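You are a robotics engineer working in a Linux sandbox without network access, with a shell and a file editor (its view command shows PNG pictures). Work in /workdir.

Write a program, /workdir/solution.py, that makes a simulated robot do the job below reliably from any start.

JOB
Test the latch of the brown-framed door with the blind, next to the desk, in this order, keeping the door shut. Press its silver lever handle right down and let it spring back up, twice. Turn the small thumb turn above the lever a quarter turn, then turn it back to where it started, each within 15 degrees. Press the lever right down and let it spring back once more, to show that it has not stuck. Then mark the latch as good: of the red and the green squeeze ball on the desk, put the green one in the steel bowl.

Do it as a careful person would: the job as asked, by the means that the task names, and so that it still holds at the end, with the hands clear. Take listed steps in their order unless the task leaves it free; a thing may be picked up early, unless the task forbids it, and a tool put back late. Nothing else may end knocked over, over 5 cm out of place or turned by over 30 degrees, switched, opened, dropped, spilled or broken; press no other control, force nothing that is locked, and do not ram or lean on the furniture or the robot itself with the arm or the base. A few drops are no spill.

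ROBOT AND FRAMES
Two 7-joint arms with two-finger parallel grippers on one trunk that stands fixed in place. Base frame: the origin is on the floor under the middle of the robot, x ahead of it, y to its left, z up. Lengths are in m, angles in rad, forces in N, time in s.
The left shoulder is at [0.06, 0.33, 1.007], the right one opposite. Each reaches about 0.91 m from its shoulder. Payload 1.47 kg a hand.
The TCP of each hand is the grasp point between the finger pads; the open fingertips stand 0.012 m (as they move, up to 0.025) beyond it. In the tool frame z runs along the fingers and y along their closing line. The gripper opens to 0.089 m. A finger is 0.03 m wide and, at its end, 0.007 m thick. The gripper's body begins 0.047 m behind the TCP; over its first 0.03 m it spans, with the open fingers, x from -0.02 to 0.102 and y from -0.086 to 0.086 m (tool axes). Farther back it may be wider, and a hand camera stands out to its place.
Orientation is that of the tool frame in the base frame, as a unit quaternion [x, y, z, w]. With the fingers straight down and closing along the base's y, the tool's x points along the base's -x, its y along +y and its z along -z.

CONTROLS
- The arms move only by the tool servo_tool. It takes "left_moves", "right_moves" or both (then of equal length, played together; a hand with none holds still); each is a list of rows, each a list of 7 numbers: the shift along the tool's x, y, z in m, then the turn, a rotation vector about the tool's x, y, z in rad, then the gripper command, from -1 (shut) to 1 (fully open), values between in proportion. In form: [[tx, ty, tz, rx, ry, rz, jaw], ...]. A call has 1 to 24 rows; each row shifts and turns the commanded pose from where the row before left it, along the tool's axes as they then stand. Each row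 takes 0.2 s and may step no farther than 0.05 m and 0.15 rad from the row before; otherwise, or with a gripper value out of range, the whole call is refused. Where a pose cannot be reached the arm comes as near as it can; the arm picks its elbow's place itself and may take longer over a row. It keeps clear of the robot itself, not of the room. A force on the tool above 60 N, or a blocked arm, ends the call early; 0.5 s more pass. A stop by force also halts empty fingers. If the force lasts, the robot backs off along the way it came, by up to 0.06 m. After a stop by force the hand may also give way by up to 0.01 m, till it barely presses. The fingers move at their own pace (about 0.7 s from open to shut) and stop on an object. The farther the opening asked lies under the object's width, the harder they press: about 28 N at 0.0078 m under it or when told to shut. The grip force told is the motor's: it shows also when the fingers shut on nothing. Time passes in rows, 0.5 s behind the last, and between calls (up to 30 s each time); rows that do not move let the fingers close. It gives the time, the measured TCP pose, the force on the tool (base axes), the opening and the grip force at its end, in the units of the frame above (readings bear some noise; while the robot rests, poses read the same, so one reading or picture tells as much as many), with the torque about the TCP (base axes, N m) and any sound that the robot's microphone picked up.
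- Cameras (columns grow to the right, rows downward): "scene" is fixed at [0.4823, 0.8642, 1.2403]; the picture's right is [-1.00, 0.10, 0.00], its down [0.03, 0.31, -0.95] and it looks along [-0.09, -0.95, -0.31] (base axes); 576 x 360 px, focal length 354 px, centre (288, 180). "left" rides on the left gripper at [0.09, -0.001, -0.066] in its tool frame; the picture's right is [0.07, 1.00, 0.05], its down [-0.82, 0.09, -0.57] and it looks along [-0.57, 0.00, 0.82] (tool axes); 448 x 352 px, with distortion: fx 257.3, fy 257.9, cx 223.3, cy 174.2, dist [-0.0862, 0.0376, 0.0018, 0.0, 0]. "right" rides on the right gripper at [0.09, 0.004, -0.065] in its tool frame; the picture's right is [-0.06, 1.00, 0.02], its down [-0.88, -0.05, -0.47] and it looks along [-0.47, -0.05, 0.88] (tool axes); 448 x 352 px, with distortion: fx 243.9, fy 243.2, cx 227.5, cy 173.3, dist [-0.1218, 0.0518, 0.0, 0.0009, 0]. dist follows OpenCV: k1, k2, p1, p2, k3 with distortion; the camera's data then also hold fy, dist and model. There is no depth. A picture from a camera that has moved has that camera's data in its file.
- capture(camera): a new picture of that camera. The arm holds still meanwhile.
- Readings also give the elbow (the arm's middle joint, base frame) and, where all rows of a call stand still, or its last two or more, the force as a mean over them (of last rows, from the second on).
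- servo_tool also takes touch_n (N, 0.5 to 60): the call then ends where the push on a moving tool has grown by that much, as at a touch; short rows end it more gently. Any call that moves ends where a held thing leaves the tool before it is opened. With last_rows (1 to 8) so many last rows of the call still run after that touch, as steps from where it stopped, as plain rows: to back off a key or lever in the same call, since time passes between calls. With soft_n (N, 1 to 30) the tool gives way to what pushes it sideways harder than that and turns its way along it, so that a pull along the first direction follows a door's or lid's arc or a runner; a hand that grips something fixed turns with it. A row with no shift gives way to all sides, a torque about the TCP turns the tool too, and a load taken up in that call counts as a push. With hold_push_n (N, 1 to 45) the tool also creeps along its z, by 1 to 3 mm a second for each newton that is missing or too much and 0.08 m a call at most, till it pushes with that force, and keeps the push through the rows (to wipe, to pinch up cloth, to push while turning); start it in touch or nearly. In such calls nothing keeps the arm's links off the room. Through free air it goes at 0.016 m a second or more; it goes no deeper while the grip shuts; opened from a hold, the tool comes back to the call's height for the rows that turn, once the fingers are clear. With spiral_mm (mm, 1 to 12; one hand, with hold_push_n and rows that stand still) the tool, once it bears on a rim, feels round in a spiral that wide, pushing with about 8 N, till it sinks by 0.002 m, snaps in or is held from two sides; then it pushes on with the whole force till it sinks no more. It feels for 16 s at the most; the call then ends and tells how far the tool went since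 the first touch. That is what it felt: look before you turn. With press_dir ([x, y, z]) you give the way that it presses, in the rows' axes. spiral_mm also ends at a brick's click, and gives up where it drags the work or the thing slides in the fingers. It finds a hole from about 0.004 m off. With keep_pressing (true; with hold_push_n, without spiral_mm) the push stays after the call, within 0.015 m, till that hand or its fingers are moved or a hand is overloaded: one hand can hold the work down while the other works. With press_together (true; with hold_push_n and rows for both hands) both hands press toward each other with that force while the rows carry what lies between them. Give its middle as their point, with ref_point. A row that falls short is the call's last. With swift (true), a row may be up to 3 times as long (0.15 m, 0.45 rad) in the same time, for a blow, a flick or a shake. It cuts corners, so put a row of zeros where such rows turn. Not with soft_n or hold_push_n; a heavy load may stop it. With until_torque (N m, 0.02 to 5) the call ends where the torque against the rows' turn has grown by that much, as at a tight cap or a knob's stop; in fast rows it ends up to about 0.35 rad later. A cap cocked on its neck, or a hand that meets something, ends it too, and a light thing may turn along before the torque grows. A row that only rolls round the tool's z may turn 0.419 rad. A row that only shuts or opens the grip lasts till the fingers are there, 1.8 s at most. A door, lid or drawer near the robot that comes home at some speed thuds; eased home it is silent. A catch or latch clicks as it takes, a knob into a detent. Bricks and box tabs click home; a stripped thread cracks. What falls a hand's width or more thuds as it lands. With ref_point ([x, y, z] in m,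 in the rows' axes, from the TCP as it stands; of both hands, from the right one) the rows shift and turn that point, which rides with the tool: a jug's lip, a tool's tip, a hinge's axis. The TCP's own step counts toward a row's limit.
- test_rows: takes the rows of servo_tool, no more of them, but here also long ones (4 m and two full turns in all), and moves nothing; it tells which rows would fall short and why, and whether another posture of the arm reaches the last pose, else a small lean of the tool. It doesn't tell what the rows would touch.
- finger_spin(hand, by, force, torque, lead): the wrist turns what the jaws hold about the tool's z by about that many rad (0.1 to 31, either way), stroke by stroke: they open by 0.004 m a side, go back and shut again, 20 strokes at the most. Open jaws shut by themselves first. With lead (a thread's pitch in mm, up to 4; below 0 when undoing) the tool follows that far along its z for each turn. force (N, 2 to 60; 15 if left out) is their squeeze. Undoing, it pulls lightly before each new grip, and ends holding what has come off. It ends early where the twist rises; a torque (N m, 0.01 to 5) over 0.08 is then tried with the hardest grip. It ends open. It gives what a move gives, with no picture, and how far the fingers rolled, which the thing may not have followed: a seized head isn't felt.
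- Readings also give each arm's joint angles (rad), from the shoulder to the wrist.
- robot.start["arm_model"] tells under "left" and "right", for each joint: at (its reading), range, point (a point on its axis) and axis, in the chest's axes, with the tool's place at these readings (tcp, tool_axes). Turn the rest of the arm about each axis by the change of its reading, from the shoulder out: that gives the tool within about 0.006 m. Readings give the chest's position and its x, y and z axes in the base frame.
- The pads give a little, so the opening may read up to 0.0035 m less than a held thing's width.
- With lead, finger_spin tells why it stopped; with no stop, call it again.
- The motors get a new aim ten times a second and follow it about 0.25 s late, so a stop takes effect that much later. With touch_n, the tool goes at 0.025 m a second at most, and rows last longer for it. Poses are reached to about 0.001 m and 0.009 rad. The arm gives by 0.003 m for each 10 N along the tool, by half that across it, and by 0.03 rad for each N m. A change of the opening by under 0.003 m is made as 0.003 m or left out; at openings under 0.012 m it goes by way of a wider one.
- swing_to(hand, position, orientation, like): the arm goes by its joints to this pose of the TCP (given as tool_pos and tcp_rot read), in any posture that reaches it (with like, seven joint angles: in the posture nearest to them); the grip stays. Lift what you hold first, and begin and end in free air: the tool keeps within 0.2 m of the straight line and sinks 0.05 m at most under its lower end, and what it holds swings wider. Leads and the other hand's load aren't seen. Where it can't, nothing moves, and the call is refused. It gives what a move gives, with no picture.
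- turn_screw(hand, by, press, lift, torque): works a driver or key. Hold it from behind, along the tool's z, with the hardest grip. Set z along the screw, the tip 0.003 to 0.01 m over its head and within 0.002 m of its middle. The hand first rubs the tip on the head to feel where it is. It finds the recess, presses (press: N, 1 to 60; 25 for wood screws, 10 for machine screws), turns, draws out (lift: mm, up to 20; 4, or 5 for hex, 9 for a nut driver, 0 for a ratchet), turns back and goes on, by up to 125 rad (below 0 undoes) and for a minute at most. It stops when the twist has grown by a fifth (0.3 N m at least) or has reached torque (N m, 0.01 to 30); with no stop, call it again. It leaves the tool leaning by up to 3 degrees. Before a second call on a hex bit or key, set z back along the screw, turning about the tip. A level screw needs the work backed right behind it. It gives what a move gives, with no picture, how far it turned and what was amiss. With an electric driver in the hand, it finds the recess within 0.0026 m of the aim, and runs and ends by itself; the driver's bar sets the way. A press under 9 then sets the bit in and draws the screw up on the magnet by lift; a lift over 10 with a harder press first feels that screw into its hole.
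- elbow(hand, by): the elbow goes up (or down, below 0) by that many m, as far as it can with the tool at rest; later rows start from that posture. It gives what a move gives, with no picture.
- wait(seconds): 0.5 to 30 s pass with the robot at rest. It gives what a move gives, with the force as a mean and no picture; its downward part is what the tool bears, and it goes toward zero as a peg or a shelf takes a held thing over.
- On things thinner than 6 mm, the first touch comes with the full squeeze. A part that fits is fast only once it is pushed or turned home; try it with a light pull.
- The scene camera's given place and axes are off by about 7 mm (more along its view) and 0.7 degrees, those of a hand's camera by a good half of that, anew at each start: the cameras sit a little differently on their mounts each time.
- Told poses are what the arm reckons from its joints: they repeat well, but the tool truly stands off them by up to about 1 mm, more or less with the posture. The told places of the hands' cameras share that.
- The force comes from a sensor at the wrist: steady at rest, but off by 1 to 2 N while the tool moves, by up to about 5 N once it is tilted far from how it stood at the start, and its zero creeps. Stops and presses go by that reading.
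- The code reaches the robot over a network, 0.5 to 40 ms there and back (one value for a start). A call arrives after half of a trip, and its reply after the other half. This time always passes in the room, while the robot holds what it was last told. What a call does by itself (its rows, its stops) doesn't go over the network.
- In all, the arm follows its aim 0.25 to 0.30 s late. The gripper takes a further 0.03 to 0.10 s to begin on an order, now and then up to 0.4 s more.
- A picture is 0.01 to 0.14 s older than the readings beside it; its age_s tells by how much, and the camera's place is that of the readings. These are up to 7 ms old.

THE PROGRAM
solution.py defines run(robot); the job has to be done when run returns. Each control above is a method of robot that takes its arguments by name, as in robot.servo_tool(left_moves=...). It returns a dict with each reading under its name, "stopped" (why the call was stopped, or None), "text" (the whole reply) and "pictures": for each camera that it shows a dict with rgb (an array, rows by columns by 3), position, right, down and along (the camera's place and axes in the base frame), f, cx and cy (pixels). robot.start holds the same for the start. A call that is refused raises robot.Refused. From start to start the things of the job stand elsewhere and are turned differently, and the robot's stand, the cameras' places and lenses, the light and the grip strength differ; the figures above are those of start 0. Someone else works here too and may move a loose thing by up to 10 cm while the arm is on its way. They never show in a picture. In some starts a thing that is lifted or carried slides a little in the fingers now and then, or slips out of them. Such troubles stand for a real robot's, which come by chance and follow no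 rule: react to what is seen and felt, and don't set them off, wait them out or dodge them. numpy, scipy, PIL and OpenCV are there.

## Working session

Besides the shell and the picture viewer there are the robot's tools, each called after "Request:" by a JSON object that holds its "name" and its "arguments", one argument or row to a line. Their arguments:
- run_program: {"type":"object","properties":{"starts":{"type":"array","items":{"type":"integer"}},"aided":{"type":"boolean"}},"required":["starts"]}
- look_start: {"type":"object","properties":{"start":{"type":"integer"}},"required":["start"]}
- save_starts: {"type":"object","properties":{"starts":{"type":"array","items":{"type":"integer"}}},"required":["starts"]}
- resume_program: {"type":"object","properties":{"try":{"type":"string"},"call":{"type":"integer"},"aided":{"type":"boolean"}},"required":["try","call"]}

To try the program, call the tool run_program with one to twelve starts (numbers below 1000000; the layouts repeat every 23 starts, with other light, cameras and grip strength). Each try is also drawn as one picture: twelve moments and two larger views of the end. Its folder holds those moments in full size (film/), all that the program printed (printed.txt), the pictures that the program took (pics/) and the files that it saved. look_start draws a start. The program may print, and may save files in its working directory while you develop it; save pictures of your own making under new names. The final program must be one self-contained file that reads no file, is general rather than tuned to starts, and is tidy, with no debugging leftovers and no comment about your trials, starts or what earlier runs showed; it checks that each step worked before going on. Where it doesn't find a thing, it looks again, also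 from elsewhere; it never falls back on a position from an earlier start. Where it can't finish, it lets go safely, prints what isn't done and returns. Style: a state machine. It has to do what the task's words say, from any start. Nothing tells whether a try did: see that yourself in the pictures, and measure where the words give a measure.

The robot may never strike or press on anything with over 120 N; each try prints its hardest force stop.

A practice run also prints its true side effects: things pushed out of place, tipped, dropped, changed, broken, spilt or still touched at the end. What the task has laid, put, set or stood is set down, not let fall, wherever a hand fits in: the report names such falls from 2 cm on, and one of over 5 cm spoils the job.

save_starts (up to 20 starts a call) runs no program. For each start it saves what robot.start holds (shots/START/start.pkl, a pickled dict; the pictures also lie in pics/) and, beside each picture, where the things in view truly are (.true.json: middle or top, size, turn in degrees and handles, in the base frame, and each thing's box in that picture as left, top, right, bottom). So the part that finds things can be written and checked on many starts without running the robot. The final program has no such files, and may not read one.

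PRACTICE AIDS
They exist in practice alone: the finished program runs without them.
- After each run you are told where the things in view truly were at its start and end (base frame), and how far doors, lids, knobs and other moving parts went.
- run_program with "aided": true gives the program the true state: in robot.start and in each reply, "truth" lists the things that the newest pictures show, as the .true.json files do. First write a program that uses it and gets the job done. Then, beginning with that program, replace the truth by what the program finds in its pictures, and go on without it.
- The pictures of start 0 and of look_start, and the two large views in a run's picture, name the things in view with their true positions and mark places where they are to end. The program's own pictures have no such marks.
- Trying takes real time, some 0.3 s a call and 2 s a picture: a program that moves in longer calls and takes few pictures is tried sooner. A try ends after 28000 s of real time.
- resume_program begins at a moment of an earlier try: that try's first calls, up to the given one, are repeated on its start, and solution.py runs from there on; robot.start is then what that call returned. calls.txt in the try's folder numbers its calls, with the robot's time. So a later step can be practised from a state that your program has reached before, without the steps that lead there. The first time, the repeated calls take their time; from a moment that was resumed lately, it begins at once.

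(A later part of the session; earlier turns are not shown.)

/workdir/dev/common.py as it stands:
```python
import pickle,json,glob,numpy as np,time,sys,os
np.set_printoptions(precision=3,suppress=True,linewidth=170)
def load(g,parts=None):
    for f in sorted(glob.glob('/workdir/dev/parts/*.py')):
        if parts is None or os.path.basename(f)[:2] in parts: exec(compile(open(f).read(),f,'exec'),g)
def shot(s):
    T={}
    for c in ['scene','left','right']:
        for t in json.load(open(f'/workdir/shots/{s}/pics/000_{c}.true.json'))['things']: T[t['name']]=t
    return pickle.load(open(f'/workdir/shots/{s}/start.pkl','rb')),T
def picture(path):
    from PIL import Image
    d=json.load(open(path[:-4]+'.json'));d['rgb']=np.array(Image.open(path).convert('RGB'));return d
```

```bash
cd /workdir/dev; cat t8.py t9.py exp3.py exp4.py; python3 t9.py 2>&1 | cut -c1-190 | head -60; cat ../runs/00[789]*/printed.txt | grep -c '^off'; cat ../runs/00[789]*/calls.txt | grep -c swing_to;  cat ../runs/00[789]*/printed.txt | grep -c '^refused'
```

```text
from common import *
load(globals())
log=pickle.load(open(sys.argv[1]+'/log.pkl','rb'));st=log[0][2];arms={h:Arm(h,st) for h in HANDS};prev=st
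print(arms['left'].low,arms['left'].high)
for n,k,o in log[1:]:
    if n=='swing_to':
        h=k['hand'];like=np.array(k['like']);a=arms[h];q0=np.array(prev[h+'_joint angles'])
        J=a.jacobian(like[None])[2][0];U,S,Vt=np.linalg.svd(J);N=Vt[-1]
        if 'refused' in o: print(h,'REFUSED',like,a.self_clearance(a.spheres(like[None])));continue
        q=np.array(o[h+'_joint angles']);d=q-like
        if d@N<0: N=-N
        if np.linalg.norm(d)>float(sys.argv[2]): print(h[0],like.round(2),'|d| %.3f null %.3f'%(np.linalg.norm(d),d@N),'N',N.round(2),'sv %.3f'%S[-1],'prev %.2f'%((q0-like)@N),'self %.3f'%a.self_clearance(a.spheres(like[None]))[0],'lim %.2f'%np.minimum(like-a.low,a.high-like).min(),'dt %.1f'%(o['t']-prev['t']))
    if 't' in o: prev=o
from common import *
load(globals())
rows=[]
for d in sys.argv[1:]:
  log=pickle.load(open(d+'/log.pkl','rb'));st=log[0][2];arms={h:Arm(h,st) for h in HANDS};prev=st
  for n,k,o in log[1:]:
    if n=='swing_to':
        h=k['hand'];like=np.array(k['like']);a=arms[h];b=arms[other(h)];qo=np.array(prev[other(h)+'_joint angles'])
        def feat(q):
            rot,sh=a.frames(q[None]);el=rot[0,3]@a.points[3]+sh[0,3]-a.points[0];wr=rot[0,5]@a.points[5]+sh[0,5]-a.points[0];m=np.array([1,1 if h=='left' else -1,1])
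            c=a.spheres(q[None])[0];mv=a.link>0
            oth=(sphere_distance(c,b.spheres(qo[None])[0],b.radii)-a.radii)[mv].min()
            pl=Planner(a,[],None);tr=(sphere_distance(c,*pl.trunk)-a.radii)[mv].min();pt=(box_distance(c,*TRUNK_PLATE)-a.radii)[mv].min()
            return f'el {(el*m).round(2)} wr {(wr*m).round(2)} oth {oth:.3f} mast {tr:.3f} plate {pt:.3f}'
        if 'refused' in o: rows.append((9,h[0],like.round(2),feat(like),''))
        else:
            q=np.array(o[h+'_joint angles']);dd=np.linalg.norm(a.spheres(q[None])-a.spheres(like[None]),axis=-1).max();rows.append((round(dd,3),h[0],like.round(2),feat(like),feat(q) if dd>.03 else ''))
    if 't' in o: prev=o
rows.sort(key=lambda r:-r[0])
for r in rows[:int(os.environ.get('N',45))]: print(*r[:4],'\n          ->'+r[4] if r[4] else '')
print(len(rows))
import re
for key in ('oth','mast','plate'): print(key,sorted(float(re.search(key+r' (\S+)',r[3])[1]) for r in rows if r[0]<.02)[:8])
def run(robot):
    import pickle
    r=_Log(robot);j=Job(r);b=j.body
    j.latch=Latch([0.827,-0.1634,1.2169],np.radians(-5),.073,.074);j.desk=.85
    rng=np.random.default_rng(1)
    try:
        for n in range(26):
            h=HANDS[n%2];arm=b.arms[h]
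            pl=j.planner(h,j.arm_obstacle(other(h),b.joints(other(h))))
            q=arm.random(rng,600);ok=(pl.gaps(q).min(1)>.04)&(arm.ease(q)>.5)&(np.abs(q-b.joints(h)).max(1)<3)
            try: j.travel(h,q[ok][:2])
            except Trouble as e: print(e)
    finally: pickle.dump(r.log,open('log.pkl','wb'))
def run(robot):
    import pickle
    np.set_printoptions(precision=2,suppress=True,linewidth=200)
    r=_Log(robot);j=Job(r);b=j.body
    j.latch=Latch([0.827,-0.1634,1.2169],np.radians(-5),.073,.074);j.desk=.85
    def sw(h,q):
        p,R=(a[0] for a in b.arms[h].tool(q[None]))
        try:
            b.readings.update(r.swing_to(hand=h,position=p.tolist(),orientation=Rotation.from_matrix(R).as_quat().tolist(),like=q.tolist()));b.aim[h]=(p,R)
            return f"{b.joints(h)} {np.linalg.norm(b.joints(h)-q):.2f} {b.read(h,'contact_force')}"
        except r.Refused as e: return str(e)
    try:
        for h,m in (('right',np.ones(7)),('left',np.array([-1,1,-1,1,-1,1,-1]))):
            arm=b.arms[h]
            q=np.array([-0.086,-0.087,0.517,1.953,-0.841,-0.951,0.942])*m;goal=np.array([-0.615,1.332,2.17,1.912,-2.343,0.339,1.165])*m
            j.make_room(h,np.array([q,goal]));j.travel(h,q[None])
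            p,R=(a[0] for a in arm.tool(q[None]));N0=goal-q
            for i in range(16):
                for _ in range(5):
                    N=np.linalg.svd(arm.jacobian(q[None])[2][0])[2][-1];N*=np.sign(N@N0);N0=N;q=arm.solve(p,R,(q+.06*N)[None])[0][0]
                print(h[0],q,sw(h,q))
        h='left'
        pose=(np.array([.55,.3,.95]),axes_from(-UP,[-1,0,0]))
        j.desk=.8;j.reach(h,[Way(0,[pose])])
        for z in (.9,.88,.87,.86,.855,.85,.847):
            q=b.arms[h].solve(np.array([.55,.3,z]),pose[1],b.joints(h)[None])[0][0];print(z,sw(h,q))
        b.shift(h,.1*UP)
    finally: pickle.dump(r.log,open('log.pkl','wb'))
0
oth []
mast []
plate []
47
922
2
```

```bash
cd /workdir/dev; python3 t8.py ../runs/010_start14 0.0 | cut -c1-190 | head -150; cat ../runs/011_start14/printed.txt | cut -c1-170 | head -20
```

```text
[-3.054 -2.025 -3.054 -0.052 -3.054 -1.658 -3.054] [3.054 2.059 3.054 3.159 3.054 3.107 3.054]
l [ 0.58  0.02  0.06  1.06  0.11  2.37 -1.85] |d| 0.038 null 0.038 N [ 0.7  -0.   -0.72 -0.    0.01  0.   -0.02] sv 0.070 prev 0.06 self 0.061 lim 0.73 dt 1.5
l [ 0.48  0.09  0.04  1.15  0.22  2.52 -1.32] |d| 0.095 null 0.095 N [ 0.67 -0.   -0.74 -0.01  0.03  0.01 -0.07] sv 0.085 prev 0.12 self 0.058 lim 0.59 dt 1.4
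l [ 0.39  0.16  0.01  1.24  0.33  2.66 -0.78] |d| 0.011 null 0.010 N [ 0.65  0.   -0.75 -0.02  0.01  0.03 -0.14] sv 0.100 prev 0.21 self 0.052 lim 0.44 dt 1.3
l [ 0.29  0.23 -0.01  1.33  0.44  2.81 -0.24] |d| 0.009 null 0.009 N [-0.62 -0.01  0.74  0.03  0.05 -0.06  0.23] sv 0.107 prev -0.18 self 0.032 lim 0.30 dt 1.3
r [-0.7   0.12  0.38  1.32 -0.49  1.85  2.09] |d| 0.242 null 0.242 N [ 0.66 -0.03 -0.75  0.01  0.09 -0.04 -0.06] sv 0.075 prev 0.29 self 0.062 lim 0.96 dt 1.7
r [-0.62  0.44  0.82  1.51 -0.96  1.47  1.89] |d| 0.089 null 0.089 N [ 0.48 -0.23 -0.73  0.03  0.34 -0.24 -0.14] sv 0.077 prev 0.61 self 0.062 lim 1.16 dt 1.5
r [-0.5   0.73  1.17  1.61 -1.33  1.22  1.83] |d| 0.024 null 0.022 N [ 0.26 -0.42 -0.6   0.02  0.47 -0.41 -0.09] sv 0.091 prev 0.44 self 0.062 lim 1.22 dt 1.2
r [-0.39  1.01  1.52  1.71 -1.7   0.97  1.77] |d| 0.106 null 0.106 N [ 0.04 -0.56 -0.46 -0.02  0.45 -0.51  0.06] sv 0.103 prev 0.38 self 0.062 lim 1.05 dt 1.9
r [-0.76  1.07  1.88  1.57 -2.06  0.47  1.24] |d| 0.752 null 0.743 N [-0.18 -0.57 -0.43 -0.1   0.24 -0.49  0.38] sv 0.064 prev 0.24 self 0.062 lim 0.99 dt 2.4
r [-0.62  1.33  2.17  1.91 -2.34  0.34  1.17] |d| 3.000 null 0.849 N [-0.3  -0.47 -0.19 -0.13 -0.2  -0.38  0.67] sv 0.065 prev 0.83 self 0.062 lim 0.71 dt 2.0
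r [-0.47  1.6   2.46  2.25 -2.63  0.21  1.09] |d| 3.022 null 0.539 N [ 0.27  0.25  0.    0.1   0.47  0.18 -0.78] sv 0.082 prev 0.40 self 0.062 lim 0.42 dt 3.4
l [0.07 0.11 0.18 1.4  0.71 2.36 0.1 ] |d| 0.044 null 0.044 N [ 0.67 -0.01 -0.74 -0.01  0.05  0.05 -0.06] sv 0.105 prev 0.31 self 0.062 lim 0.75 dt 1.3
l [-0.15 -0.01  0.36  1.46  0.98  1.92  0.44] |d| 0.338 null 0.338 N [ 0.71  0.   -0.7   0.   -0.01 -0.01  0.  ] sv 0.095 prev 0.33 self 0.062 lim 1.19 dt 1.3
l [-0.38 -0.13  0.54  1.53  1.25  1.47  0.78] |d| 0.010 null 0.008 N [ 0.75  0.06 -0.63  0.01 -0.12 -0.1   0.03] sv 0.089 prev 0.60 self 0.062 lim 1.58 dt 1.4
l [-0.6  -0.26  0.71  1.59  1.52  1.03  1.12] |d| 0.089 null 0.089 N [ 0.77  0.17 -0.51  0.   -0.26 -0.24  0.01] sv 0.086 prev 0.25 self 0.062 lim 1.54 dt 1.3
r [-1.89  0.1   2.2   2.36 -0.63 -0.92 -0.05] |d| 0.157 null 0.157 N [ 0.73  0.11 -0.65  0.02  0.05  0.07 -0.16] sv 0.053 prev -0.37 self 0.062 lim 0.73 dt 2.5
r [-1.9  -0.3   1.69  2.35 -0.43 -0.61 -0.44] |d| 0.022 null 0.010 N [ 0.08 -0.35 -0.33 -0.07 -0.5  -0.12  0.7 ] sv 0.050 prev 0.12 self 0.062 lim 0.81 dt 1.2
r [-1.92 -0.71  1.19  2.34 -0.23 -0.3  -0.84] |d| 0.010 null 0.002 N [ 0.08  0.1   0.12  0.04  0.7   0.02 -0.69] sv 0.086 prev -0.33 self 0.062 lim 0.82 dt 2.1
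r [-1.94 -1.12  0.68  2.33 -0.03  0.01 -1.23] |d| 0.662 null 0.661 N [ 0.09  0.07 -0.14 -0.01 -0.76  0.    0.62] sv 0.115 prev 0.35 self 0.062 lim 0.83 dt 1.4
r [-2.15 -1.11  0.25  2.36  0.36  0.17 -1.55] |d| 0.095 null 0.095 N [ 0.24  0.04 -0.16  0.05 -0.76 -0.08  0.58] sv 0.103 prev 1.13 self 0.062 lim 0.80 dt 1.6
r [-2.37 -1.11 -0.17  2.4   0.75  0.34 -1.88] |d| 0.128 null 0.128 N [ 0.4  -0.08 -0.16  0.08 -0.7  -0.24  0.5 ] sv 0.090 prev 0.58 self 0.062 lim 0.69 dt 2.0
l [-0.14 -0.28  0.34  1.62  1.46  1.    0.65] |d| 0.025 null 0.024 N [ 0.78  0.07 -0.54  0.01 -0.23 -0.21  0.02] sv 0.097 prev -0.48 self 0.062 lim 1.54 dt 1.4
l [ 0.25 -0.32  0.    1.66  1.43  0.99  0.16] |d| 0.008 null 0.005 N [ 0.78 -0.   -0.53  0.01 -0.24 -0.23  0.03] sv 0.101 prev -0.45 self 0.062 lim 1.50 dt 1.3
l [ 0.64 -0.36 -0.33  1.69  1.4   0.98 -0.32] |d| 0.015 null 0.014 N [-0.77  0.1   0.49 -0.01  0.28  0.27 -0.04] sv 0.099 prev 0.45 self 0.062 lim 1.47 dt 1.2
l [ 1.04 -0.4  -0.66  1.73  1.37  0.97 -0.81] |d| 0.042 null 0.042 N [-0.74  0.23  0.39 -0.02  0.36  0.34 -0.07] sv 0.088 prev 0.42 self 0.062 lim 1.43 dt 1.3
l [ 1.43 -0.44 -1.    1.76  1.34  0.96 -1.29] |d| 0.048 null 0.047 N [-0.61  0.41  0.19 -0.03  0.47  0.44 -0.1 ] sv 0.075 prev 0.33 self 0.062 lim 1.40 dt 1.4
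l [ 1.82 -0.48 -1.33  1.8   1.31  0.95 -1.77] |d| 0.015 null 0.013 N [ 0.28 -0.56  0.16  0.04 -0.55 -0.52  0.13] sv 0.071 prev -0.08 self 0.062 lim 1.24 dt 1.4
r [-1.85 -0.94  0.2   2.22  0.75  0.2  -1.81] |d| 0.026 null 0.024 N [ 0.36  0.04 -0.17  0.09 -0.72 -0.19  0.52] sv 0.078 prev -0.04 self 0.062 lim 0.94 dt 2.3
r [-1.39 -0.77  0.6   2.04  0.86  0.08 -1.81] |d| 0.048 null 0.047 N [ 0.3   0.12 -0.16  0.11 -0.73 -0.18  0.54] sv 0.063 prev -0.00 self 0.062 lim 1.12 dt 1.4
r [-0.98 -0.38  0.56  2.05  1.08  0.24 -1.66] |d| 0.111 null 0.110 N [ 0.65  0.13 -0.49  0.06 -0.45 -0.22  0.27] sv 0.049 prev -0.20 self 0.062 lim 1.11 dt 1.4
r [-0.57  0.02  0.51  2.07  1.31  0.4  -1.52] |d| 0.093 null 0.092 N [-0.7   0.01  0.71  0.   -0.01 -0.01  0.01] sv 0.058 prev 0.23 self 0.062 lim 1.09 dt 1.3
r [-0.04  0.32  0.66  1.85  1.51  0.53 -1.63] |d| 0.025 null 0.022 N [ 0.6  -0.15 -0.73 -0.01  0.2   0.22 -0.02] sv 0.069 prev -0.32 self 0.062 lim 1.31 dt 2.1
l [ 1.36 -0.54 -1.01  1.93  1.57  0.66 -1.89] |d| 0.059 null 0.058 N [-0.58  0.47  0.16 -0.    0.4   0.51 -0.  ] sv 0.084 prev -0.25 self 0.062 lim 1.17 dt 1.4
l [ 0.9  -0.59 -0.69  2.07  1.83  0.37 -2.  ] |d| 0.088 null 0.088 N [-0.72  0.31  0.35  0.05  0.13  0.45  0.21] sv 0.055 prev -0.26 self 0.062 lim 1.06 dt 1.4
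l [ 0.44 -0.63 -0.37  2.21  2.1   0.08 -2.11] |d| 0.122 null 0.122 N [-0.54  0.09  0.36  0.13 -0.36  0.27  0.58] sv 0.037 prev -0.07 self 0.062 lim 0.94 dt 1.3
l [-0.02 -0.68 -0.05  2.34  2.37 -0.21 -2.22] |d| 0.217 null 0.215 N [ 0.07 -0.03  0.07  0.13 -0.66 -0.01  0.73] sv 0.046 prev 0.33 self 0.062 lim 0.69 dt 1.3
l [-0.48 -0.73  0.28  2.48  2.63 -0.51 -2.34] |d| 0.189 null 0.189 N [ 0.4   0.05 -0.1   0.08 -0.6  -0.11  0.67] sv 0.073 prev 0.62 self 0.062 lim 0.42 dt 1.3
r [-0.14 -0.01  0.55  1.64  1.16  0.62 -1.23] |d| 0.046 null 0.044 N [ 0.71  0.01 -0.7   0.   -0.02 -0.01  0.01] sv 0.071 prev 0.01 self 0.062 lim 1.52 dt 1.4
r [-0.26 -0.34  0.46  1.43  0.81  0.71 -0.84] |d| 0.048 null 0.048 N [ 0.73  0.11 -0.42  0.04 -0.45 -0.19  0.2 ] sv 0.074 prev -0.09 self 0.062 lim 1.49 dt 2.0
r [-0.37 -0.67  0.37  1.22  0.47  0.8  -0.45] |d| 0.053 null 0.053 N [ 0.56  0.12  0.01  0.05 -0.73 -0.17  0.34] sv 0.070 prev -0.21 self 0.062 lim 1.27 dt 1.2
l [-0.05 -0.4  -0.21  2.14  2.04 -0.74 -1.99] |d| 0.039 null 0.039 N [ 0.71 -0.07 -0.5   0.06 -0.34 -0.23  0.25] sv 0.056 prev -0.71 self 0.062 lim 0.92 dt 1.9
l [ 0.31 -0.09 -0.67  1.78  1.56 -0.95 -1.77] |d| 0.060 null 0.057 N [-0.73  0.05  0.67  0.    0.06  0.07  0.  ] sv 0.059 prev 0.57 self 0.062 lim 0.71 dt 1.2
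l [ 0.42  0.14 -1.18  1.5   1.25 -0.89 -1.68] |d| 0.049 null 0.047 N [-0.57 -0.18  0.76 -0.03 -0.14 -0.17 -0.11] sv 0.046 prev 0.51 self 0.062 lim 0.77 dt 1.3
l [ 0.52  0.36 -1.69  1.23  0.94 -0.82 -1.58] |d| 0.017 null 0.007 N [-0.06  0.43 -0.6   0.13  0.29  0.32  0.49] sv 0.036 prev -0.38 self 0.062 lim 0.83 dt 1.3
l [ 0.46  0.48 -2.09  1.35  0.6  -0.77 -1.46] |d| 0.069 null 0.067 N [-0.42  0.4  -0.28  0.13  0.06  0.22  0.72] sv 0.050 prev -0.28 self 0.062 lim 0.89 dt 1.2
l [ 0.39  0.6  -2.49  1.48  0.27 -0.72 -1.34] |d| 0.075 null 0.075 N [-0.54  0.25 -0.11  0.06 -0.15  0.09  0.78] sv 0.065 prev -0.20 self 0.062 lim 0.56 dt 1.2
r [-0.04 -0.75  0.33  1.17  0.32  1.01 -0.  ] |d| 0.025 null 0.024 N [ 0.55  0.12  0.1   0.04 -0.74 -0.12  0.34] sv 0.064 prev -0.35 self 0.062 lim 1.22 dt 3.1
r [ 0.27 -0.83  0.28  1.09  0.2   1.25  0.43] |d| 0.007 null 0.004 N [ 0.53  0.11  0.22  0.02 -0.73 -0.08  0.33] sv 0.057 prev -0.33 self 0.062 lim 1.15 dt 1.2
r [ 0.72 -0.81  0.35  0.97  0.25  1.51  0.72] |d| 0.025 null 0.024 N [-0.51 -0.13 -0.31 -0.03  0.72  0.1  -0.31] sv 0.048 prev 0.28 self 0.062 lim 1.03 dt 1.4
r [ 1.17 -0.79  0.42  0.85  0.31  1.77  1.02] |d| 0.023 null 0.023 N [-0.48 -0.14 -0.4  -0.04  0.7   0.12 -0.29] sv 0.040 prev 0.28 self 0.062 lim 0.91 dt 2.0
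r [ 1.05 -0.55  0.97  1.22  0.39  2.02  1.31] |d| 0.021 null 0.020 N [-0.58 -0.41 -0.14 -0.05  0.52  0.2  -0.41] sv 0.058 prev 0.17 self 0.062 lim 1.09 dt 2.1
r [ 0.94 -0.3   1.51  1.58  0.48  2.27  1.6 ] |d| 0.029 null 0.022 N [-0.17 -0.63 -0.33 -0.07  0.28  0.28 -0.55] sv 0.043 prev 0.42 self 0.062 lim 0.84 dt 1.3
r [ 0.82 -0.06  2.06  1.95  0.56  2.51  1.89] |d| 0.055 null 0.055 N [ 0.68 -0.08 -0.72 -0.01 -0.    0.05 -0.09] sv 0.068 prev 0.54 self 0.058 lim 0.59 dt 1.5
l [ 0.7   0.84 -2.38  1.81  0.19 -0.67 -1.73] |d| 0.068 null 0.067 N [-0.36  0.27 -0.18  0.04 -0.35  0.06  0.8 ] sv 0.082 prev 0.40 self 0.062 lim 0.68 dt 1.3
l [ 1.04  1.06 -2.26  2.13  0.12 -0.62 -2.18] |d| 0.067 null 0.066 N [-0.25  0.27 -0.19  0.02 -0.49  0.04  0.76] sv 0.094 prev 0.41 self 0.062 lim 0.80 dt 1.3
l [ 1.38  1.29 -2.14  2.46  0.06 -0.58 -2.62] |d| 0.089 null 0.089 N [-0.17  0.26 -0.19  0.01 -0.59  0.01  0.72] sv 0.099 prev 0.36 self 0.062 lim 0.43 dt 1.2
r [ 1.   -0.22  1.61  1.98  0.87  2.53  1.47] |d| 0.015 null 0.010 N [ 0.02 -0.64 -0.33 -0.1   0.06  0.46 -0.5 ] sv 0.036 prev -0.47 self 0.057 lim 0.58 dt 2.1
r [ 1.15 -0.37  1.2   2.    1.17  2.55  1.05] |d| 0.039 null 0.038 N [ 0.59  0.51 -0.26  0.06 -0.17 -0.47  0.26] sv 0.073 prev 0.05 self 0.057 lim 0.56 dt 1.1
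r [ 1.3  -0.52  0.8   2.03  1.48  2.56  0.63] |d| 0.028 null 0.026 N [ 0.69  0.35 -0.34  0.01 -0.28 -0.45  0.06] sv 0.109 prev -0.03 self 0.056 lim 0.54 dt 2.0
r [ 1.12 -0.73  0.57  1.91  1.57  2.37  0.31] |d| 0.060 null 0.059 N [ 0.69  0.29 -0.16  0.   -0.4  -0.51  0.  ] sv 0.122 prev 0.11 self 0.061 lim 0.73 dt 1.1
r [ 0.95 -0.95  0.35  1.78  1.66  2.19 -0.01] |d| 0.066 null 0.066 N [ 0.66  0.2   0.03 -0.01 -0.49 -0.53 -0.04] sv 0.121 prev 0.15 self 0.062 lim 0.92 dt 1.1
r [ 1.13 -0.91  0.06  2.    1.57  2.17  0.04] |d| 0.024 null 0.024 N [ 0.73  0.04 -0.13 -0.   -0.39 -0.54 -0.  ] sv 0.133 prev -0.15 self 0.062 lim 0.93 dt 1.0
r [ 1.31 -0.88 -0.22  2.22  1.49  2.16  0.09] |d| 0.007 null 0.005 N [-0.74  0.13  0.24 -0.01  0.3   0.53 -0.04] sv 0.134 prev 0.21 self 0.062 lim 0.94 dt 1.0
right REFUSED [ 1.437 -0.752 -0.495  2.44   1.548  2.189  0.155] [0.062]
right REFUSED [ 1.564 -0.626 -0.77   2.66   1.609  2.215  0.22 ] [0.062]
l [ 1.35  0.9  -1.71  2.03  0.4  -0.14 -2.62] |d| 0.311 null 0.311 N [ 0.02 -0.03 -0.12  0.07 -0.73 -0.02  0.67] sv 0.094 prev 0.41 self 0.062 lim 0.43 dt 1.5
l [ 1.34  0.49 -1.26  1.6   0.79  0.29 -2.69] |d| 0.147 null 0.147 N [-0.17 -0.31  0.38  0.09 -0.71 -0.22  0.42] sv 0.075 prev 0.37 self 0.062 lim 0.37 dt 2.1
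l [ 1.32  0.08 -0.81  1.18  1.18  0.73 -2.75] |d| 0.088 null 0.085 N [-0.64 -0.05  0.75  0.01 -0.13 -0.07  0.03] sv 0.057 prev -0.21 self 0.062 lim 0.30 dt 1.2
l [ 1.3  -0.34 -0.36  0.75  1.58  1.16 -2.82] |d| 0.023 null 0.016 N [ 0.71 -0.09 -0.02 -0.   -0.65 -0.26 -0.  ] sv 0.036 prev 0.34 self 0.062 lim 0.24 dt 1.2
l [ 1.48 -0.36 -0.07  0.91  1.56  1.51 -2.7 ] |d| 0.011 null 0.009 N [-0.77  0.02  0.16 -0.    0.56  0.27 -0.  ] sv 0.053 prev -0.01 self 0.062 lim 0.36 dt 1.9
l [ 1.66 -0.39  0.23  1.07  1.55  1.85 -2.58] |d| 0.020 null 0.008 N [-0.78 -0.07  0.22 -0.    0.51  0.3  -0.  ] sv 0.065 prev -0.01 self 0.062 lim 0.48 dt 1.3
r [ 1.48 -0.71 -0.71  2.69  1.31  1.9   0.7 ] |d| 0.062 null 0.062 N [-0.62  0.36  0.44 -0.03  0.17  0.49 -0.12] sv 0.093 prev 0.53 self 0.062 lim 0.47 dt 1.3
r [ 1.6  -0.89 -0.82  2.7   0.94  1.45  1.17] |d| 0.012 null 0.010 N [ 0.52 -0.46 -0.34  0.06 -0.31 -0.47  0.29] sv 0.099 prev -0.70 self 0.062 lim 0.45 dt 1.3
r [ 1.72 -1.06 -0.92  2.72  0.58  1.    1.64] |d| 0.053 null 0.052 N [-0.37  0.46  0.26 -0.06  0.55  0.29 -0.45] sv 0.111 prev 0.69 self 0.062 lim 0.44 dt 1.2
r [ 1.83 -1.24 -1.02  2.74  0.21  0.55  2.11] |d| 0.072 null 0.072 N [-0.2   0.32  0.21 -0.03  0.73  0.08 -0.53] sv 0.126 prev 0.70 self 0.062 lim 0.42 dt 1.3
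r [ 1.95 -1.42 -1.13  2.76 -0.15  0.1   2.58] |d| 0.109 null 0.108 N [-0.06  0.12  0.18  0.02  0.78 -0.02 -0.58] sv 0.112 prev 0.66 self 0.062 lim 0.40 dt 1.2
l [ 1.79 -0.57  0.07  1.16  1.02  1.85 -2.68] |d| 0.009 null 0.000 N [ 0.74  0.01 -0.05  0.05 -0.55 -0.33  0.17] sv 0.072 prev -0.39 self 0.062 lim 0.37 dt 2.3
l [ 1.92 -0.74 -0.1   1.24  0.48  1.85 -2.78] |d| 0.008 null 0.001 N [-0.72  0.06 -0.06 -0.05  0.55  0.22 -0.35] sv 0.075 prev 0.36 self 0.062 lim 0.27 dt 1.5
l [ 1.64 -0.72 -0.38  1.47  0.02  1.71 -2.66] |d| 0.021 null 0.020 N [-0.73  0.19  0.09 -0.    0.5   0.01 -0.41] sv 0.086 prev 0.10 self 0.062 lim 0.39 dt 1.4
l [ 1.37 -0.7  -0.66  1.69 -0.43  1.57 -2.54] |d| 0.044 null 0.043 N [-0.67  0.32  0.14  0.05  0.49 -0.21 -0.38] sv 0.094 prev 0.10 self 0.062 lim 0.52 dt 1.3
l [ 1.09 -0.68 -0.94  1.91 -0.89  1.43 -2.42] |d| 0.065 null 0.065 N [-0.55  0.45  0.11  0.06  0.47 -0.41 -0.28] sv 0.099 prev 0.09 self 0.062 lim 0.64 dt 1.2
l [ 0.82 -0.66 -1.22  2.14 -1.34  1.29 -2.3 ] |d| 0.083 null 0.082 N [-0.37  0.59  0.01  0.03  0.41 -0.57 -0.12] sv 0.100 prev 0.07 self 0.062 lim 0.76 dt 2.0
r [ 2.06 -1.42 -1.18  2.66  0.19  0.31  2.02] |d| 0.010 null 0.005 N [ 0.1  -0.25 -0.14  0.03 -0.77 -0.05  0.56] sv 0.119 prev 0.46 self 0.062 lim 0.50 dt 1.4
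r [ 2.17 -1.44 -1.26  2.56  0.44  0.53  1.53] |d| 0.761 null 0.747 N [-0.11  0.39  0.07 -0.06  0.72  0.17 -0.53] sv 0.116 prev -0.47 self 0.062 lim 0.58 dt 1.7
r [ 2.28 -1.46 -1.34  2.46  0.7   0.74  1.04] |d| 0.414 null 0.411 N [-0.11  0.52 -0.03 -0.07  0.63  0.32 -0.45] sv 0.113 prev 0.32 self 0.062 lim 0.57 dt 1.0
r [ 2.39 -1.48 -1.41  2.35  0.95  0.95  0.54] |d| 1.239 null 1.204 N [-0.08  0.61 -0.14 -0.07  0.52  0.47 -0.33] sv 0.116 prev 0.02 self 0.062 lim 0.55 dt 1.6
r [ 2.5  -1.49 -1.49  2.25  1.21  1.16  0.05] |d| 0.886 null 0.878 N [-0.04  0.64 -0.22 -0.05  0.43  0.56 -0.19] sv 0.121 prev 0.91 self 0.062 lim 0.53 dt 1.1
r [ 2.61 -1.51 -1.56  2.15  1.46  1.38 -0.44] |d| 3.559 null 1.857 N [-0.    0.64 -0.29 -0.01  0.39  0.59 -0.05] sv 0.125 prev 0.62 self 0.062 lim 0.44 dt 2.8
l [ 0.4  -0.58 -0.98  1.95 -1.1   1.25 -1.93] |d| 0.057 null 0.057 N [-0.57  0.44  0.17  0.05  0.45 -0.45 -0.2 ] sv 0.097 prev -0.28 self 0.062 lim 1.13 dt 2.3
l [ 0.02 -0.55 -0.73  1.77 -0.89  1.25 -1.55] |d| 0.035 null 0.034 N [-0.67  0.3   0.26  0.05  0.47 -0.34 -0.23] sv 0.094 prev -0.27 self 0.062 lim 1.39 dt 1.1
l [-0.48 -0.49 -0.53  1.5  -0.63  1.27 -1.07] |d| 0.005 null 0.000 N [-0.73  0.19  0.29  0.04  0.49 -0.22 -0.25] sv 0.081 prev -0.39 self 0.062 lim 1.54 dt 1.3
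l [-0.98 -0.43 -0.32  1.22 -0.37  1.28 -0.6 ] |d| 0.029 null 0.028 N [ 0.75 -0.1  -0.29 -0.03 -0.51  0.12  0.25] sv 0.066 prev 0.45 self 0.062 lim 1.28 dt 1.2
r [ 0.46  0.33 -0.1   2.02  2.55  2.57  0.51] |d| 0.059 null 0.059 N [-0.62 -0.01  0.66 -0.03 -0.33 -0.11 -0.22] sv 0.134 prev 0.01 self 0.056 lim 0.50 dt 1.4
r [ 0.25  0.31 -0.21  1.79  2.47  2.62  0.97] |d| 0.110 null 0.110 N [-0.61 -0.03  0.68 -0.03 -0.33 -0.11 -0.2 ] sv 0.119 prev 0.07 self 0.054 lim 0.49 dt 1.2
r [ 0.03  0.3  -0.32  1.56  2.39  2.66  1.43] |d| 0.026 null 0.026 N [-0.58 -0.05  0.7  -0.04 -0.34 -0.12 -0.18] sv 0.099 prev 0.12 self 0.046 lim 0.45 dt 1.3
r [-0.18  0.28 -0.44  1.34  2.31  2.7   1.89] |d| 0.062 null 0.062 N [-0.56 -0.06  0.72 -0.04 -0.35 -0.12 -0.16] sv 0.077 prev 0.03 self 0.044 lim 0.40 dt 1.2
r [-0.4   0.26 -0.55  1.11  2.23  2.75  2.35] |d| 0.087 null 0.087 N [-0.53 -0.07  0.73 -0.04 -0.37 -0.12 -0.14] sv 0.057 prev 0.06 self 0.046 lim 0.36 dt 1.4
l [-0.46 -0.32 -0.8   1.33  0.    1.54 -0.39] |d| 0.007 null 0.006 N [-0.75  0.25  0.35 -0.    0.43  0.   -0.27] sv 0.055 prev 0.40 self 0.062 lim 1.38 dt 1.6
l [ 0.05 -0.22 -1.27  1.43  0.39  1.79 -0.2 ] |d| 0.009 null 0.004 N [-0.62  0.46  0.14 -0.04  0.47  0.18 -0.36] sv 0.032 prev 0.18 self 0.062 lim 1.31 dt 2.1
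l [ 0.4  -0.08 -1.76  1.53  0.6   1.87 -0.01] |d| 0.108 null 0.107 N [-0.57 -0.21  0.75  0.02 -0.18 -0.11  0.14] sv 0.030 prev 0.61 self 0.062 lim 1.24 dt 1.2
l [ 0.76  0.06 -2.25  1.63  0.8   1.95  0.18] |d| 0.089 null 0.089 N [-0.73  0.06  0.67 -0.01  0.05  0.05 -0.04] sv 0.079 prev 0.66 self 0.062 lim 0.81 dt 1.2
r [-0.44  0.31 -0.36  1.13  1.84  2.53  1.9 ] |d| 0.036 null 0.036 N [-0.53 -0.06  0.77 -0.02 -0.31 -0.16 -0.05] sv 0.069 prev -0.26 self 0.057 lim 0.58 dt 1.4
r [-0.44  0.37 -0.24  1.15  1.48  2.33  1.47] |d| 0.010 null 0.002 N [-0.52 -0.05  0.78  0.01 -0.29 -0.19  0.02] sv 0.074 prev -0.19 self 0.062 lim 0.78 dt 2.0
r [-0.43  0.43 -0.12  1.17  1.12  2.13  1.03] |d| 0.013 null 0.008 N [-0.52 -0.03  0.78  0.03 -0.28 -0.19  0.08] sv 0.076 prev -0.19 self 0.062 lim 0.98 dt 1.2
r [-0.43  0.49  0.01  1.19  0.75  1.93  0.6 ] |d| 0.013 null 0.003 N [-0.51 -0.01  0.78  0.03 -0.29 -0.16  0.15] sv 0.074 prev -0.16 self 0.062 lim 1.18 dt 1.2
l [ 0.26  0.36 -2.31  1.78  0.95  1.73  0.72] |d| 0.046 null 0.042 N [-0.74  0.27  0.43 -0.04  0.29  0.29 -0.17] sv 0.089 prev -0.22 self 0.062 lim 0.75 dt 1.5
l [-0.17  0.65 -2.43  1.94  1.09  1.5   1.27] |d| 0.009 null 0.007 N [ 0.67 -0.34 -0.23  0.04 -0.4  -0.43  0.19] sv 0.109 prev 0.17 self 0.062 lim 0.62 dt 2.1
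l [-0.6   0.94 -2.56  2.09  1.24  1.28  1.81] |d| 0.045 null 0.045 N [ 0.63 -0.33 -0.09  0.04 -0.43 -0.53  0.16] sv 0.120 prev 0.21 self 0.062 lim 0.50 dt 1.3
l [-1.04  1.23 -2.68  2.25  1.38  1.05  2.35] |d| 1.765 null 1.586 N [ 0.62 -0.28  0.03  0.03 -0.41 -0.59  0.1 ] sv 0.116 prev 0.27 self 0.062 lim 0.37 dt 2.8
r [ 0.09  0.36 -0.36  1.24  0.53  2.    0.5 ] |d| 0.041 null 0.040 N [-0.56 -0.08  0.78  0.03 -0.22 -0.1   0.15] sv 0.074 prev 0.53 self 0.062 lim 1.11 dt 2.2
r [ 0.6   0.23 -0.73  1.29  0.3   2.07  0.4 ] |d| 0.054 null 0.054 N [-0.58 -0.12  0.77  0.01 -0.16 -0.05  0.15] sv 0.068 prev 0.59 self 0.062 lim 1.04 dt 1.3
r [ 1.12  0.1  -1.1   1.34  0.07  2.14  0.3 ] |d| 0.099 null 0.099 N [-0.62 -0.13  0.76  0.   -0.1  -0.01  0.13] sv 0.050 prev 0.63 self 0.062 lim 0.97 dt 1.3
r [ 1.64 -0.02 -1.47  1.38 -0.15  2.21  0.2 ] |d| 0.728 null 0.710 N [-0.76  0.15  0.61  0.01  0.09 -0.02 -0.14] sv 0.012 prev 0.73 self 0.062 lim 0.90 dt 1.3
r [ 2.15 -0.15 -1.83  1.43 -0.38  2.28  0.1 ] |d| 0.110 null 0.110 N [-0.48 -0.29  0.75 -0.03 -0.16  0.11  0.28] sv 0.040 prev 1.10 self 0.062 lim 0.82 dt 1.8
l [ 0.29  0.88 -2.87  2.19  0.13  0.37  2.61] |d| 0.160 null 0.160 N [-0.38  0.08  0.22 -0.02  0.72  0.04 -0.53] sv 0.110 prev 0.05 self 0.062 lim 0.18 dt 2.1
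l [ 0.65  0.85 -2.79  2.03 -0.05  0.35  2.23] |d| 0.110 null 0.109 N [-0.37  0.1   0.19  0.01  0.73 -0.02 -0.53] sv 0.111 prev 0.22 self 0.062 lim 0.26 dt 1.1
l [ 1.    0.81 -2.72  1.87 -0.24  0.33  1.85] |d| 0.110 null 0.110 N [-0.36  0.13  0.15  0.03  0.74 -0.07 -0.52] sv 0.105 prev 0.17 self 0.062 lim 0.34 dt 2.0
l [ 1.17  0.54 -2.44  1.91 -0.21  0.36  1.56] |d| 0.088 null 0.087 N [-0.42  0.19  0.27  0.03  0.69 -0.06 -0.48] sv 0.089 prev -0.00 self 0.062 lim 0.61 dt 1.0
l [ 1.34  0.26 -2.16  1.96 -0.19  0.4   1.26] |d| 0.019 null 0.014 N [-0.53  0.21  0.44  0.02  0.57 -0.05 -0.4 ] sv 0.059 prev -0.02 self 0.062 lim 0.89 dt 1.0
l [ 1.24 -0.03 -1.9   1.88 -0.16  0.52  0.85] |d| 0.030 null 0.027 N [-0.68 -0.07  0.71 -0.   -0.15  0.01  0.1 ] sv 0.032 prev -0.22 self 0.062 lim 1.15 dt 2.0
l [ 1.14 -0.33 -1.64  1.81 -0.13  0.63  0.43] |d| 0.011 null 0.007 N [ 0.08  0.4  -0.27  0.02  0.73 -0.05 -0.48] sv 0.057 prev -0.04 self 0.062 lim 1.35 dt 1.2
l [ 1.04 -0.62 -1.38  1.74 -0.1   0.75  0.02] |d| 0.018 null 0.017 N [-0.15  0.43 -0.13  0.01  0.74 -0.04 -0.47] sv 0.081 prev -0.06 self 0.062 lim 1.40 dt 1.3
r [ 2.18  0.   -1.58  1.53 -0.64  1.98  0.51] |d| 0.151 null 0.132 N [-0.64 -0.11  0.74 -0.01 -0.09  0.07  0.08] sv 0.001 prev -0.07 self 0.062 lim 0.87 dt 1.3
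r [ 2.27  0.19 -1.42  1.63 -0.89  1.67  0.9 ] |d| 0.112 null 0.109 N [-0.36 -0.39  0.68 -0.04 -0.36  0.29  0.19] sv 0.039 prev -0.00 self 0.062 lim 0.79 dt 1.2
r [ 2.35  0.37 -1.26  1.73 -1.14  1.36  1.28] |d| 0.070 null 0.068 N [-0.37 -0.39  0.65 -0.03 -0.39  0.35  0.13] sv 0.071 prev 0.07 self 0.062 lim 0.70 dt 1.1
l [ 1.18 -0.77 -1.27  1.89  0.42  0.33  0.16] |d| 0.026 null 0.025 N [-0.12  0.31 -0.03 -0.06  0.77  0.13 -0.53] sv 0.098 prev -0.18 self 0.062 lim 1.25 dt 1.5
l [ 1.32 -0.94 -1.16  2.04  0.92 -0.09  0.31] |d| 0.020 null 0.019 N [ 0.03 -0.12 -0.03  0.13 -0.74 -0.1   0.63] sv 0.058 prev 0.17 self 0.062 lim 1.09 dt 1.2
l [ 1.46 -1.1  -1.04  2.2   1.42 -0.5   0.46] |d| 0.132 null 0.130 N [-0.4   0.57 -0.11  0.08  0.09  0.61  0.33] sv 0.029 prev 0.31 self 0.062 lim 0.93 dt 1.3
l [ 1.6  -1.26 -0.93  2.35  1.92 -0.92  0.61] |d| 0.091 null 0.090 N [-0.37  0.5  -0.1  -0.08  0.48  0.52 -0.32] sv 0.083 prev 0.28 self 0.062 lim 0.74 dt 1.3
r [ 2.28  0.35 -0.97  1.81 -0.82  1.12  1.15] |d| 0.010 null 0.004 N [-0.53 -0.25  0.69 -0.04 -0.33  0.21  0.18] sv 0.084 prev 0.01 self 0.062 lim 0.77 dt 3.4
r [ 2.32  0.27 -0.93  1.82 -0.72  1.03  1.11] |d| 0.055 null 0.055 N [-0.58 -0.19  0.71 -0.03 -0.29  0.15  0.16] sv 0.080 prev 0.03 self 0.062 lim 0.73 dt 0.8
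r [ 2.36  0.11 -0.84  1.76 -0.34  0.49  1.09] |d| 0.219 null 0.219 N [-0.66 -0.08  0.71 -0.01 -0.21  0.03  0.14] sv 0.057 prev 0.10 self 0.062 lim 0.70 dt 1.5
r [ 2.17 -0.04 -0.68  1.71  0.18  0.12  0.97] |d| 0.133 null 0.130 N [-0.7   0.03  0.69 -0.01  0.15  0.01 -0.12] sv 0.029 prev -0.13 self 0.062 lim 0.88 dt 2.1
r [ 1.99 -0.2  -0.52  1.65  0.7  -0.24  0.84] |d| 0.300 null 0.297 N [-0.23 -0.01  0.09  0.13 -0.66  0.01  0.7 ] sv 0.017 prev 0.36 self 0.062 lim 1.07 dt 1.3
r [ 2.29 -0.57 -0.46  1.79  0.92 -0.42  0.62] |d| 0.076 null 0.076 N [-0.46  0.09  0.12  0.16 -0.45  0.18  0.71] sv 0.037 prev 0.70 self 0.062 lim 0.77 dt 1.1
r [ 2.59 -0.94 -0.4   1.92  1.14 -0.61  0.4 ] |d| 0.133 null 0.131 N [-0.64  0.18 -0.01  0.14 -0.09  0.45  0.58] sv 0.042 prev 0.53 self 0.062 lim 0.47 dt 1.2
r [ 2.89 -1.31 -0.34  2.05  1.36 -0.79  0.18] |d| 1.024 null 0.906 N [-0.66  0.21 -0.19  0.07  0.25  0.6   0.25] sv 0.053 prev 0.49 self 0.062 lim 0.16 dt 1.1
r [ 2.76 -0.77  0.01  1.68  1.   -0.72  0.43] |d| 0.145 null 0.145 N [-0.72 -0.03  0.04  0.13  0.03  0.38  0.56] sv 0.050 prev 0.76 self 0.062 lim 0.30 dt 1.2
r [ 2.62 -0.23  0.35  1.3   0.64 -0.66  0.67] |d| 0.070 null 0.068 N [-0.79 -0.08  0.45  0.07 -0.03  0.1   0.38] sv 0.038 prev -0.17 self 0.062 lim 0.43 dt 2.1
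r [ 2.56  0.03  0.48  1.55  0.71 -0.95  1.07] |d| 0.019 null 0.017 N [ 0.69 -0.01 -0.72  0.01  0.01  0.01  0.03] sv 0.062 prev 0.08 self 0.062 lim 0.50 dt 2.0
r [-0.31 -0.1   0.72  1.95 -0.84 -0.97  0.97] [-0.23 -0.09  0.66  1.95 -0.83 -0.96  0.95] 0.10 [0.8 1.  0.1]
r [-0.53 -0.12  0.91  1.94 -0.83 -0.99  1.  ] [-0.46 -0.12  0.86  1.95 -0.83 -0.98  0.98] 0.09 [ 0.5  0.9 -0.4]
r [-0.75 -0.17  1.09  1.93 -0.83 -1.03  1.06] [-0.66 -0.15  1.03  1.94 -0.82 -1.01  1.02] 0.12 [ 0.6  1.  -0.2]
r [-0.97 -0.27  1.22  1.91 -0.8  -1.1   1.16] [-0.87 -0.21  1.18  1.92 -0.81 -1.06  1.09] 0.14 [ 0.9  1.2 -0.2]
r [-1.14 -0.42  1.26  1.88 -0.75 -1.2   1.3 ] [-1.07 -0.35  1.26  1.9  -0.77 -1.15  1.23] 0.14 [ 0.4  1.3 -0.1]
r [-1.26 -0.59  1.23  1.85 -0.67 -1.3   1.47] [-1.21 -0.51  1.25  1.87 -0.71 -1.26  1.39] 0.14 [0.5 1.  0. ]
r [-1.38 -0.75  1.17  1.83 -0.58 -1.4   1.64] [-1.16 -0.45  1.26  1.88 -0.73 -1.22  1.33] 0.54 [0.7 0.8 0.1]
r [-1.48 -0.9   1.09  1.8  -0.47 -1.48  1.81] [-1.09 -0.37  1.26  1.9  -0.76 -1.17  1.25] 0.98 [0.6 1.  0. ]
r [-1.59 -1.05  1.    1.78 -0.35 -1.54  1.99] [-1.01 -0.3   1.24  1.91 -0.79 -1.12  1.18] 1.41 [ 0.8  0.8 -0.2]
r [-1.7  -1.18  0.89  1.77 -0.22 -1.58  2.17] [-0.92 -0.24  1.2   1.92 -0.81 -1.08  1.12] 1.81 [ 0.5  0.7 -0.1]
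r [-1.81 -1.29  0.78  1.76 -0.09 -1.6   2.35] [-0.82 -0.2   1.14  1.93 -0.82 -1.05  1.08] 2.19 [ 0.3  1.2 -0.1]
r [-1.93 -1.4   0.65  1.76  0.04 -1.6   2.53] [-0.74 -0.17  1.09  1.93 -0.82 -1.03  1.05] 2.53 [ 0.6  1.  -0.4]
r [-2.06 -1.48  0.52  1.76  0.17 -1.59  2.7 ] [-0.66 -0.15  1.02  1.94 -0.83 -1.01  1.03] 2.85 [ 0.4  1.2 -0.1]
r [-2.2  -1.55  0.38  1.77  0.29 -1.56  2.87] [-0.59 -0.14  0.96  1.94 -0.83 -1.    1.01] 3.17 [ 0.5  1.1 -0.4]
r [-2.35 -1.6   0.23  1.79  0.41 -1.51  3.04] [-0.59 -0.14  0.96  1.94 -0.83 -1.    1.01] 3.42 [ 0.5  1.  -0.3]
r [-2.36 -1.61  0.22  1.79  0.42 -1.5   3.06] [-0.48 -0.12  0.87  1.95 -0.83 -0.99  0.99] 3.51 [ 0.5  1.3 -0.2]
l [ 0.31 -0.1  -0.72  1.95  0.84 -0.97 -0.97] [ 0.26 -0.1  -0.68  1.95  0.84 -0.96 -0.96] 0.06 [ 0.1 -0.2 -0.2]
l [ 0.53 -0.12 -0.91  1.94  0.83 -0.99 -1.  ] [ 0.54 -0.13 -0.93  1.94  0.83 -0.99 -1.  ] 0.02 [-0.1  0.3 -0.2]
l [ 0.75 -0.17 -1.09  1.93  0.83 -1.03 -1.06] [ 0.63 -0.14 -1.    1.94  0.83 -1.01 -1.02] 0.16 [ 0.   0.3 -0.2]
l [ 0.97 -0.27 -1.22  1.91  0.8  -1.1  -1.16] [ 0.87 -0.22 -1.17  1.92  0.81 -1.06 -1.1 ] 0.14 [-0.1  0.3 -0.3]
```

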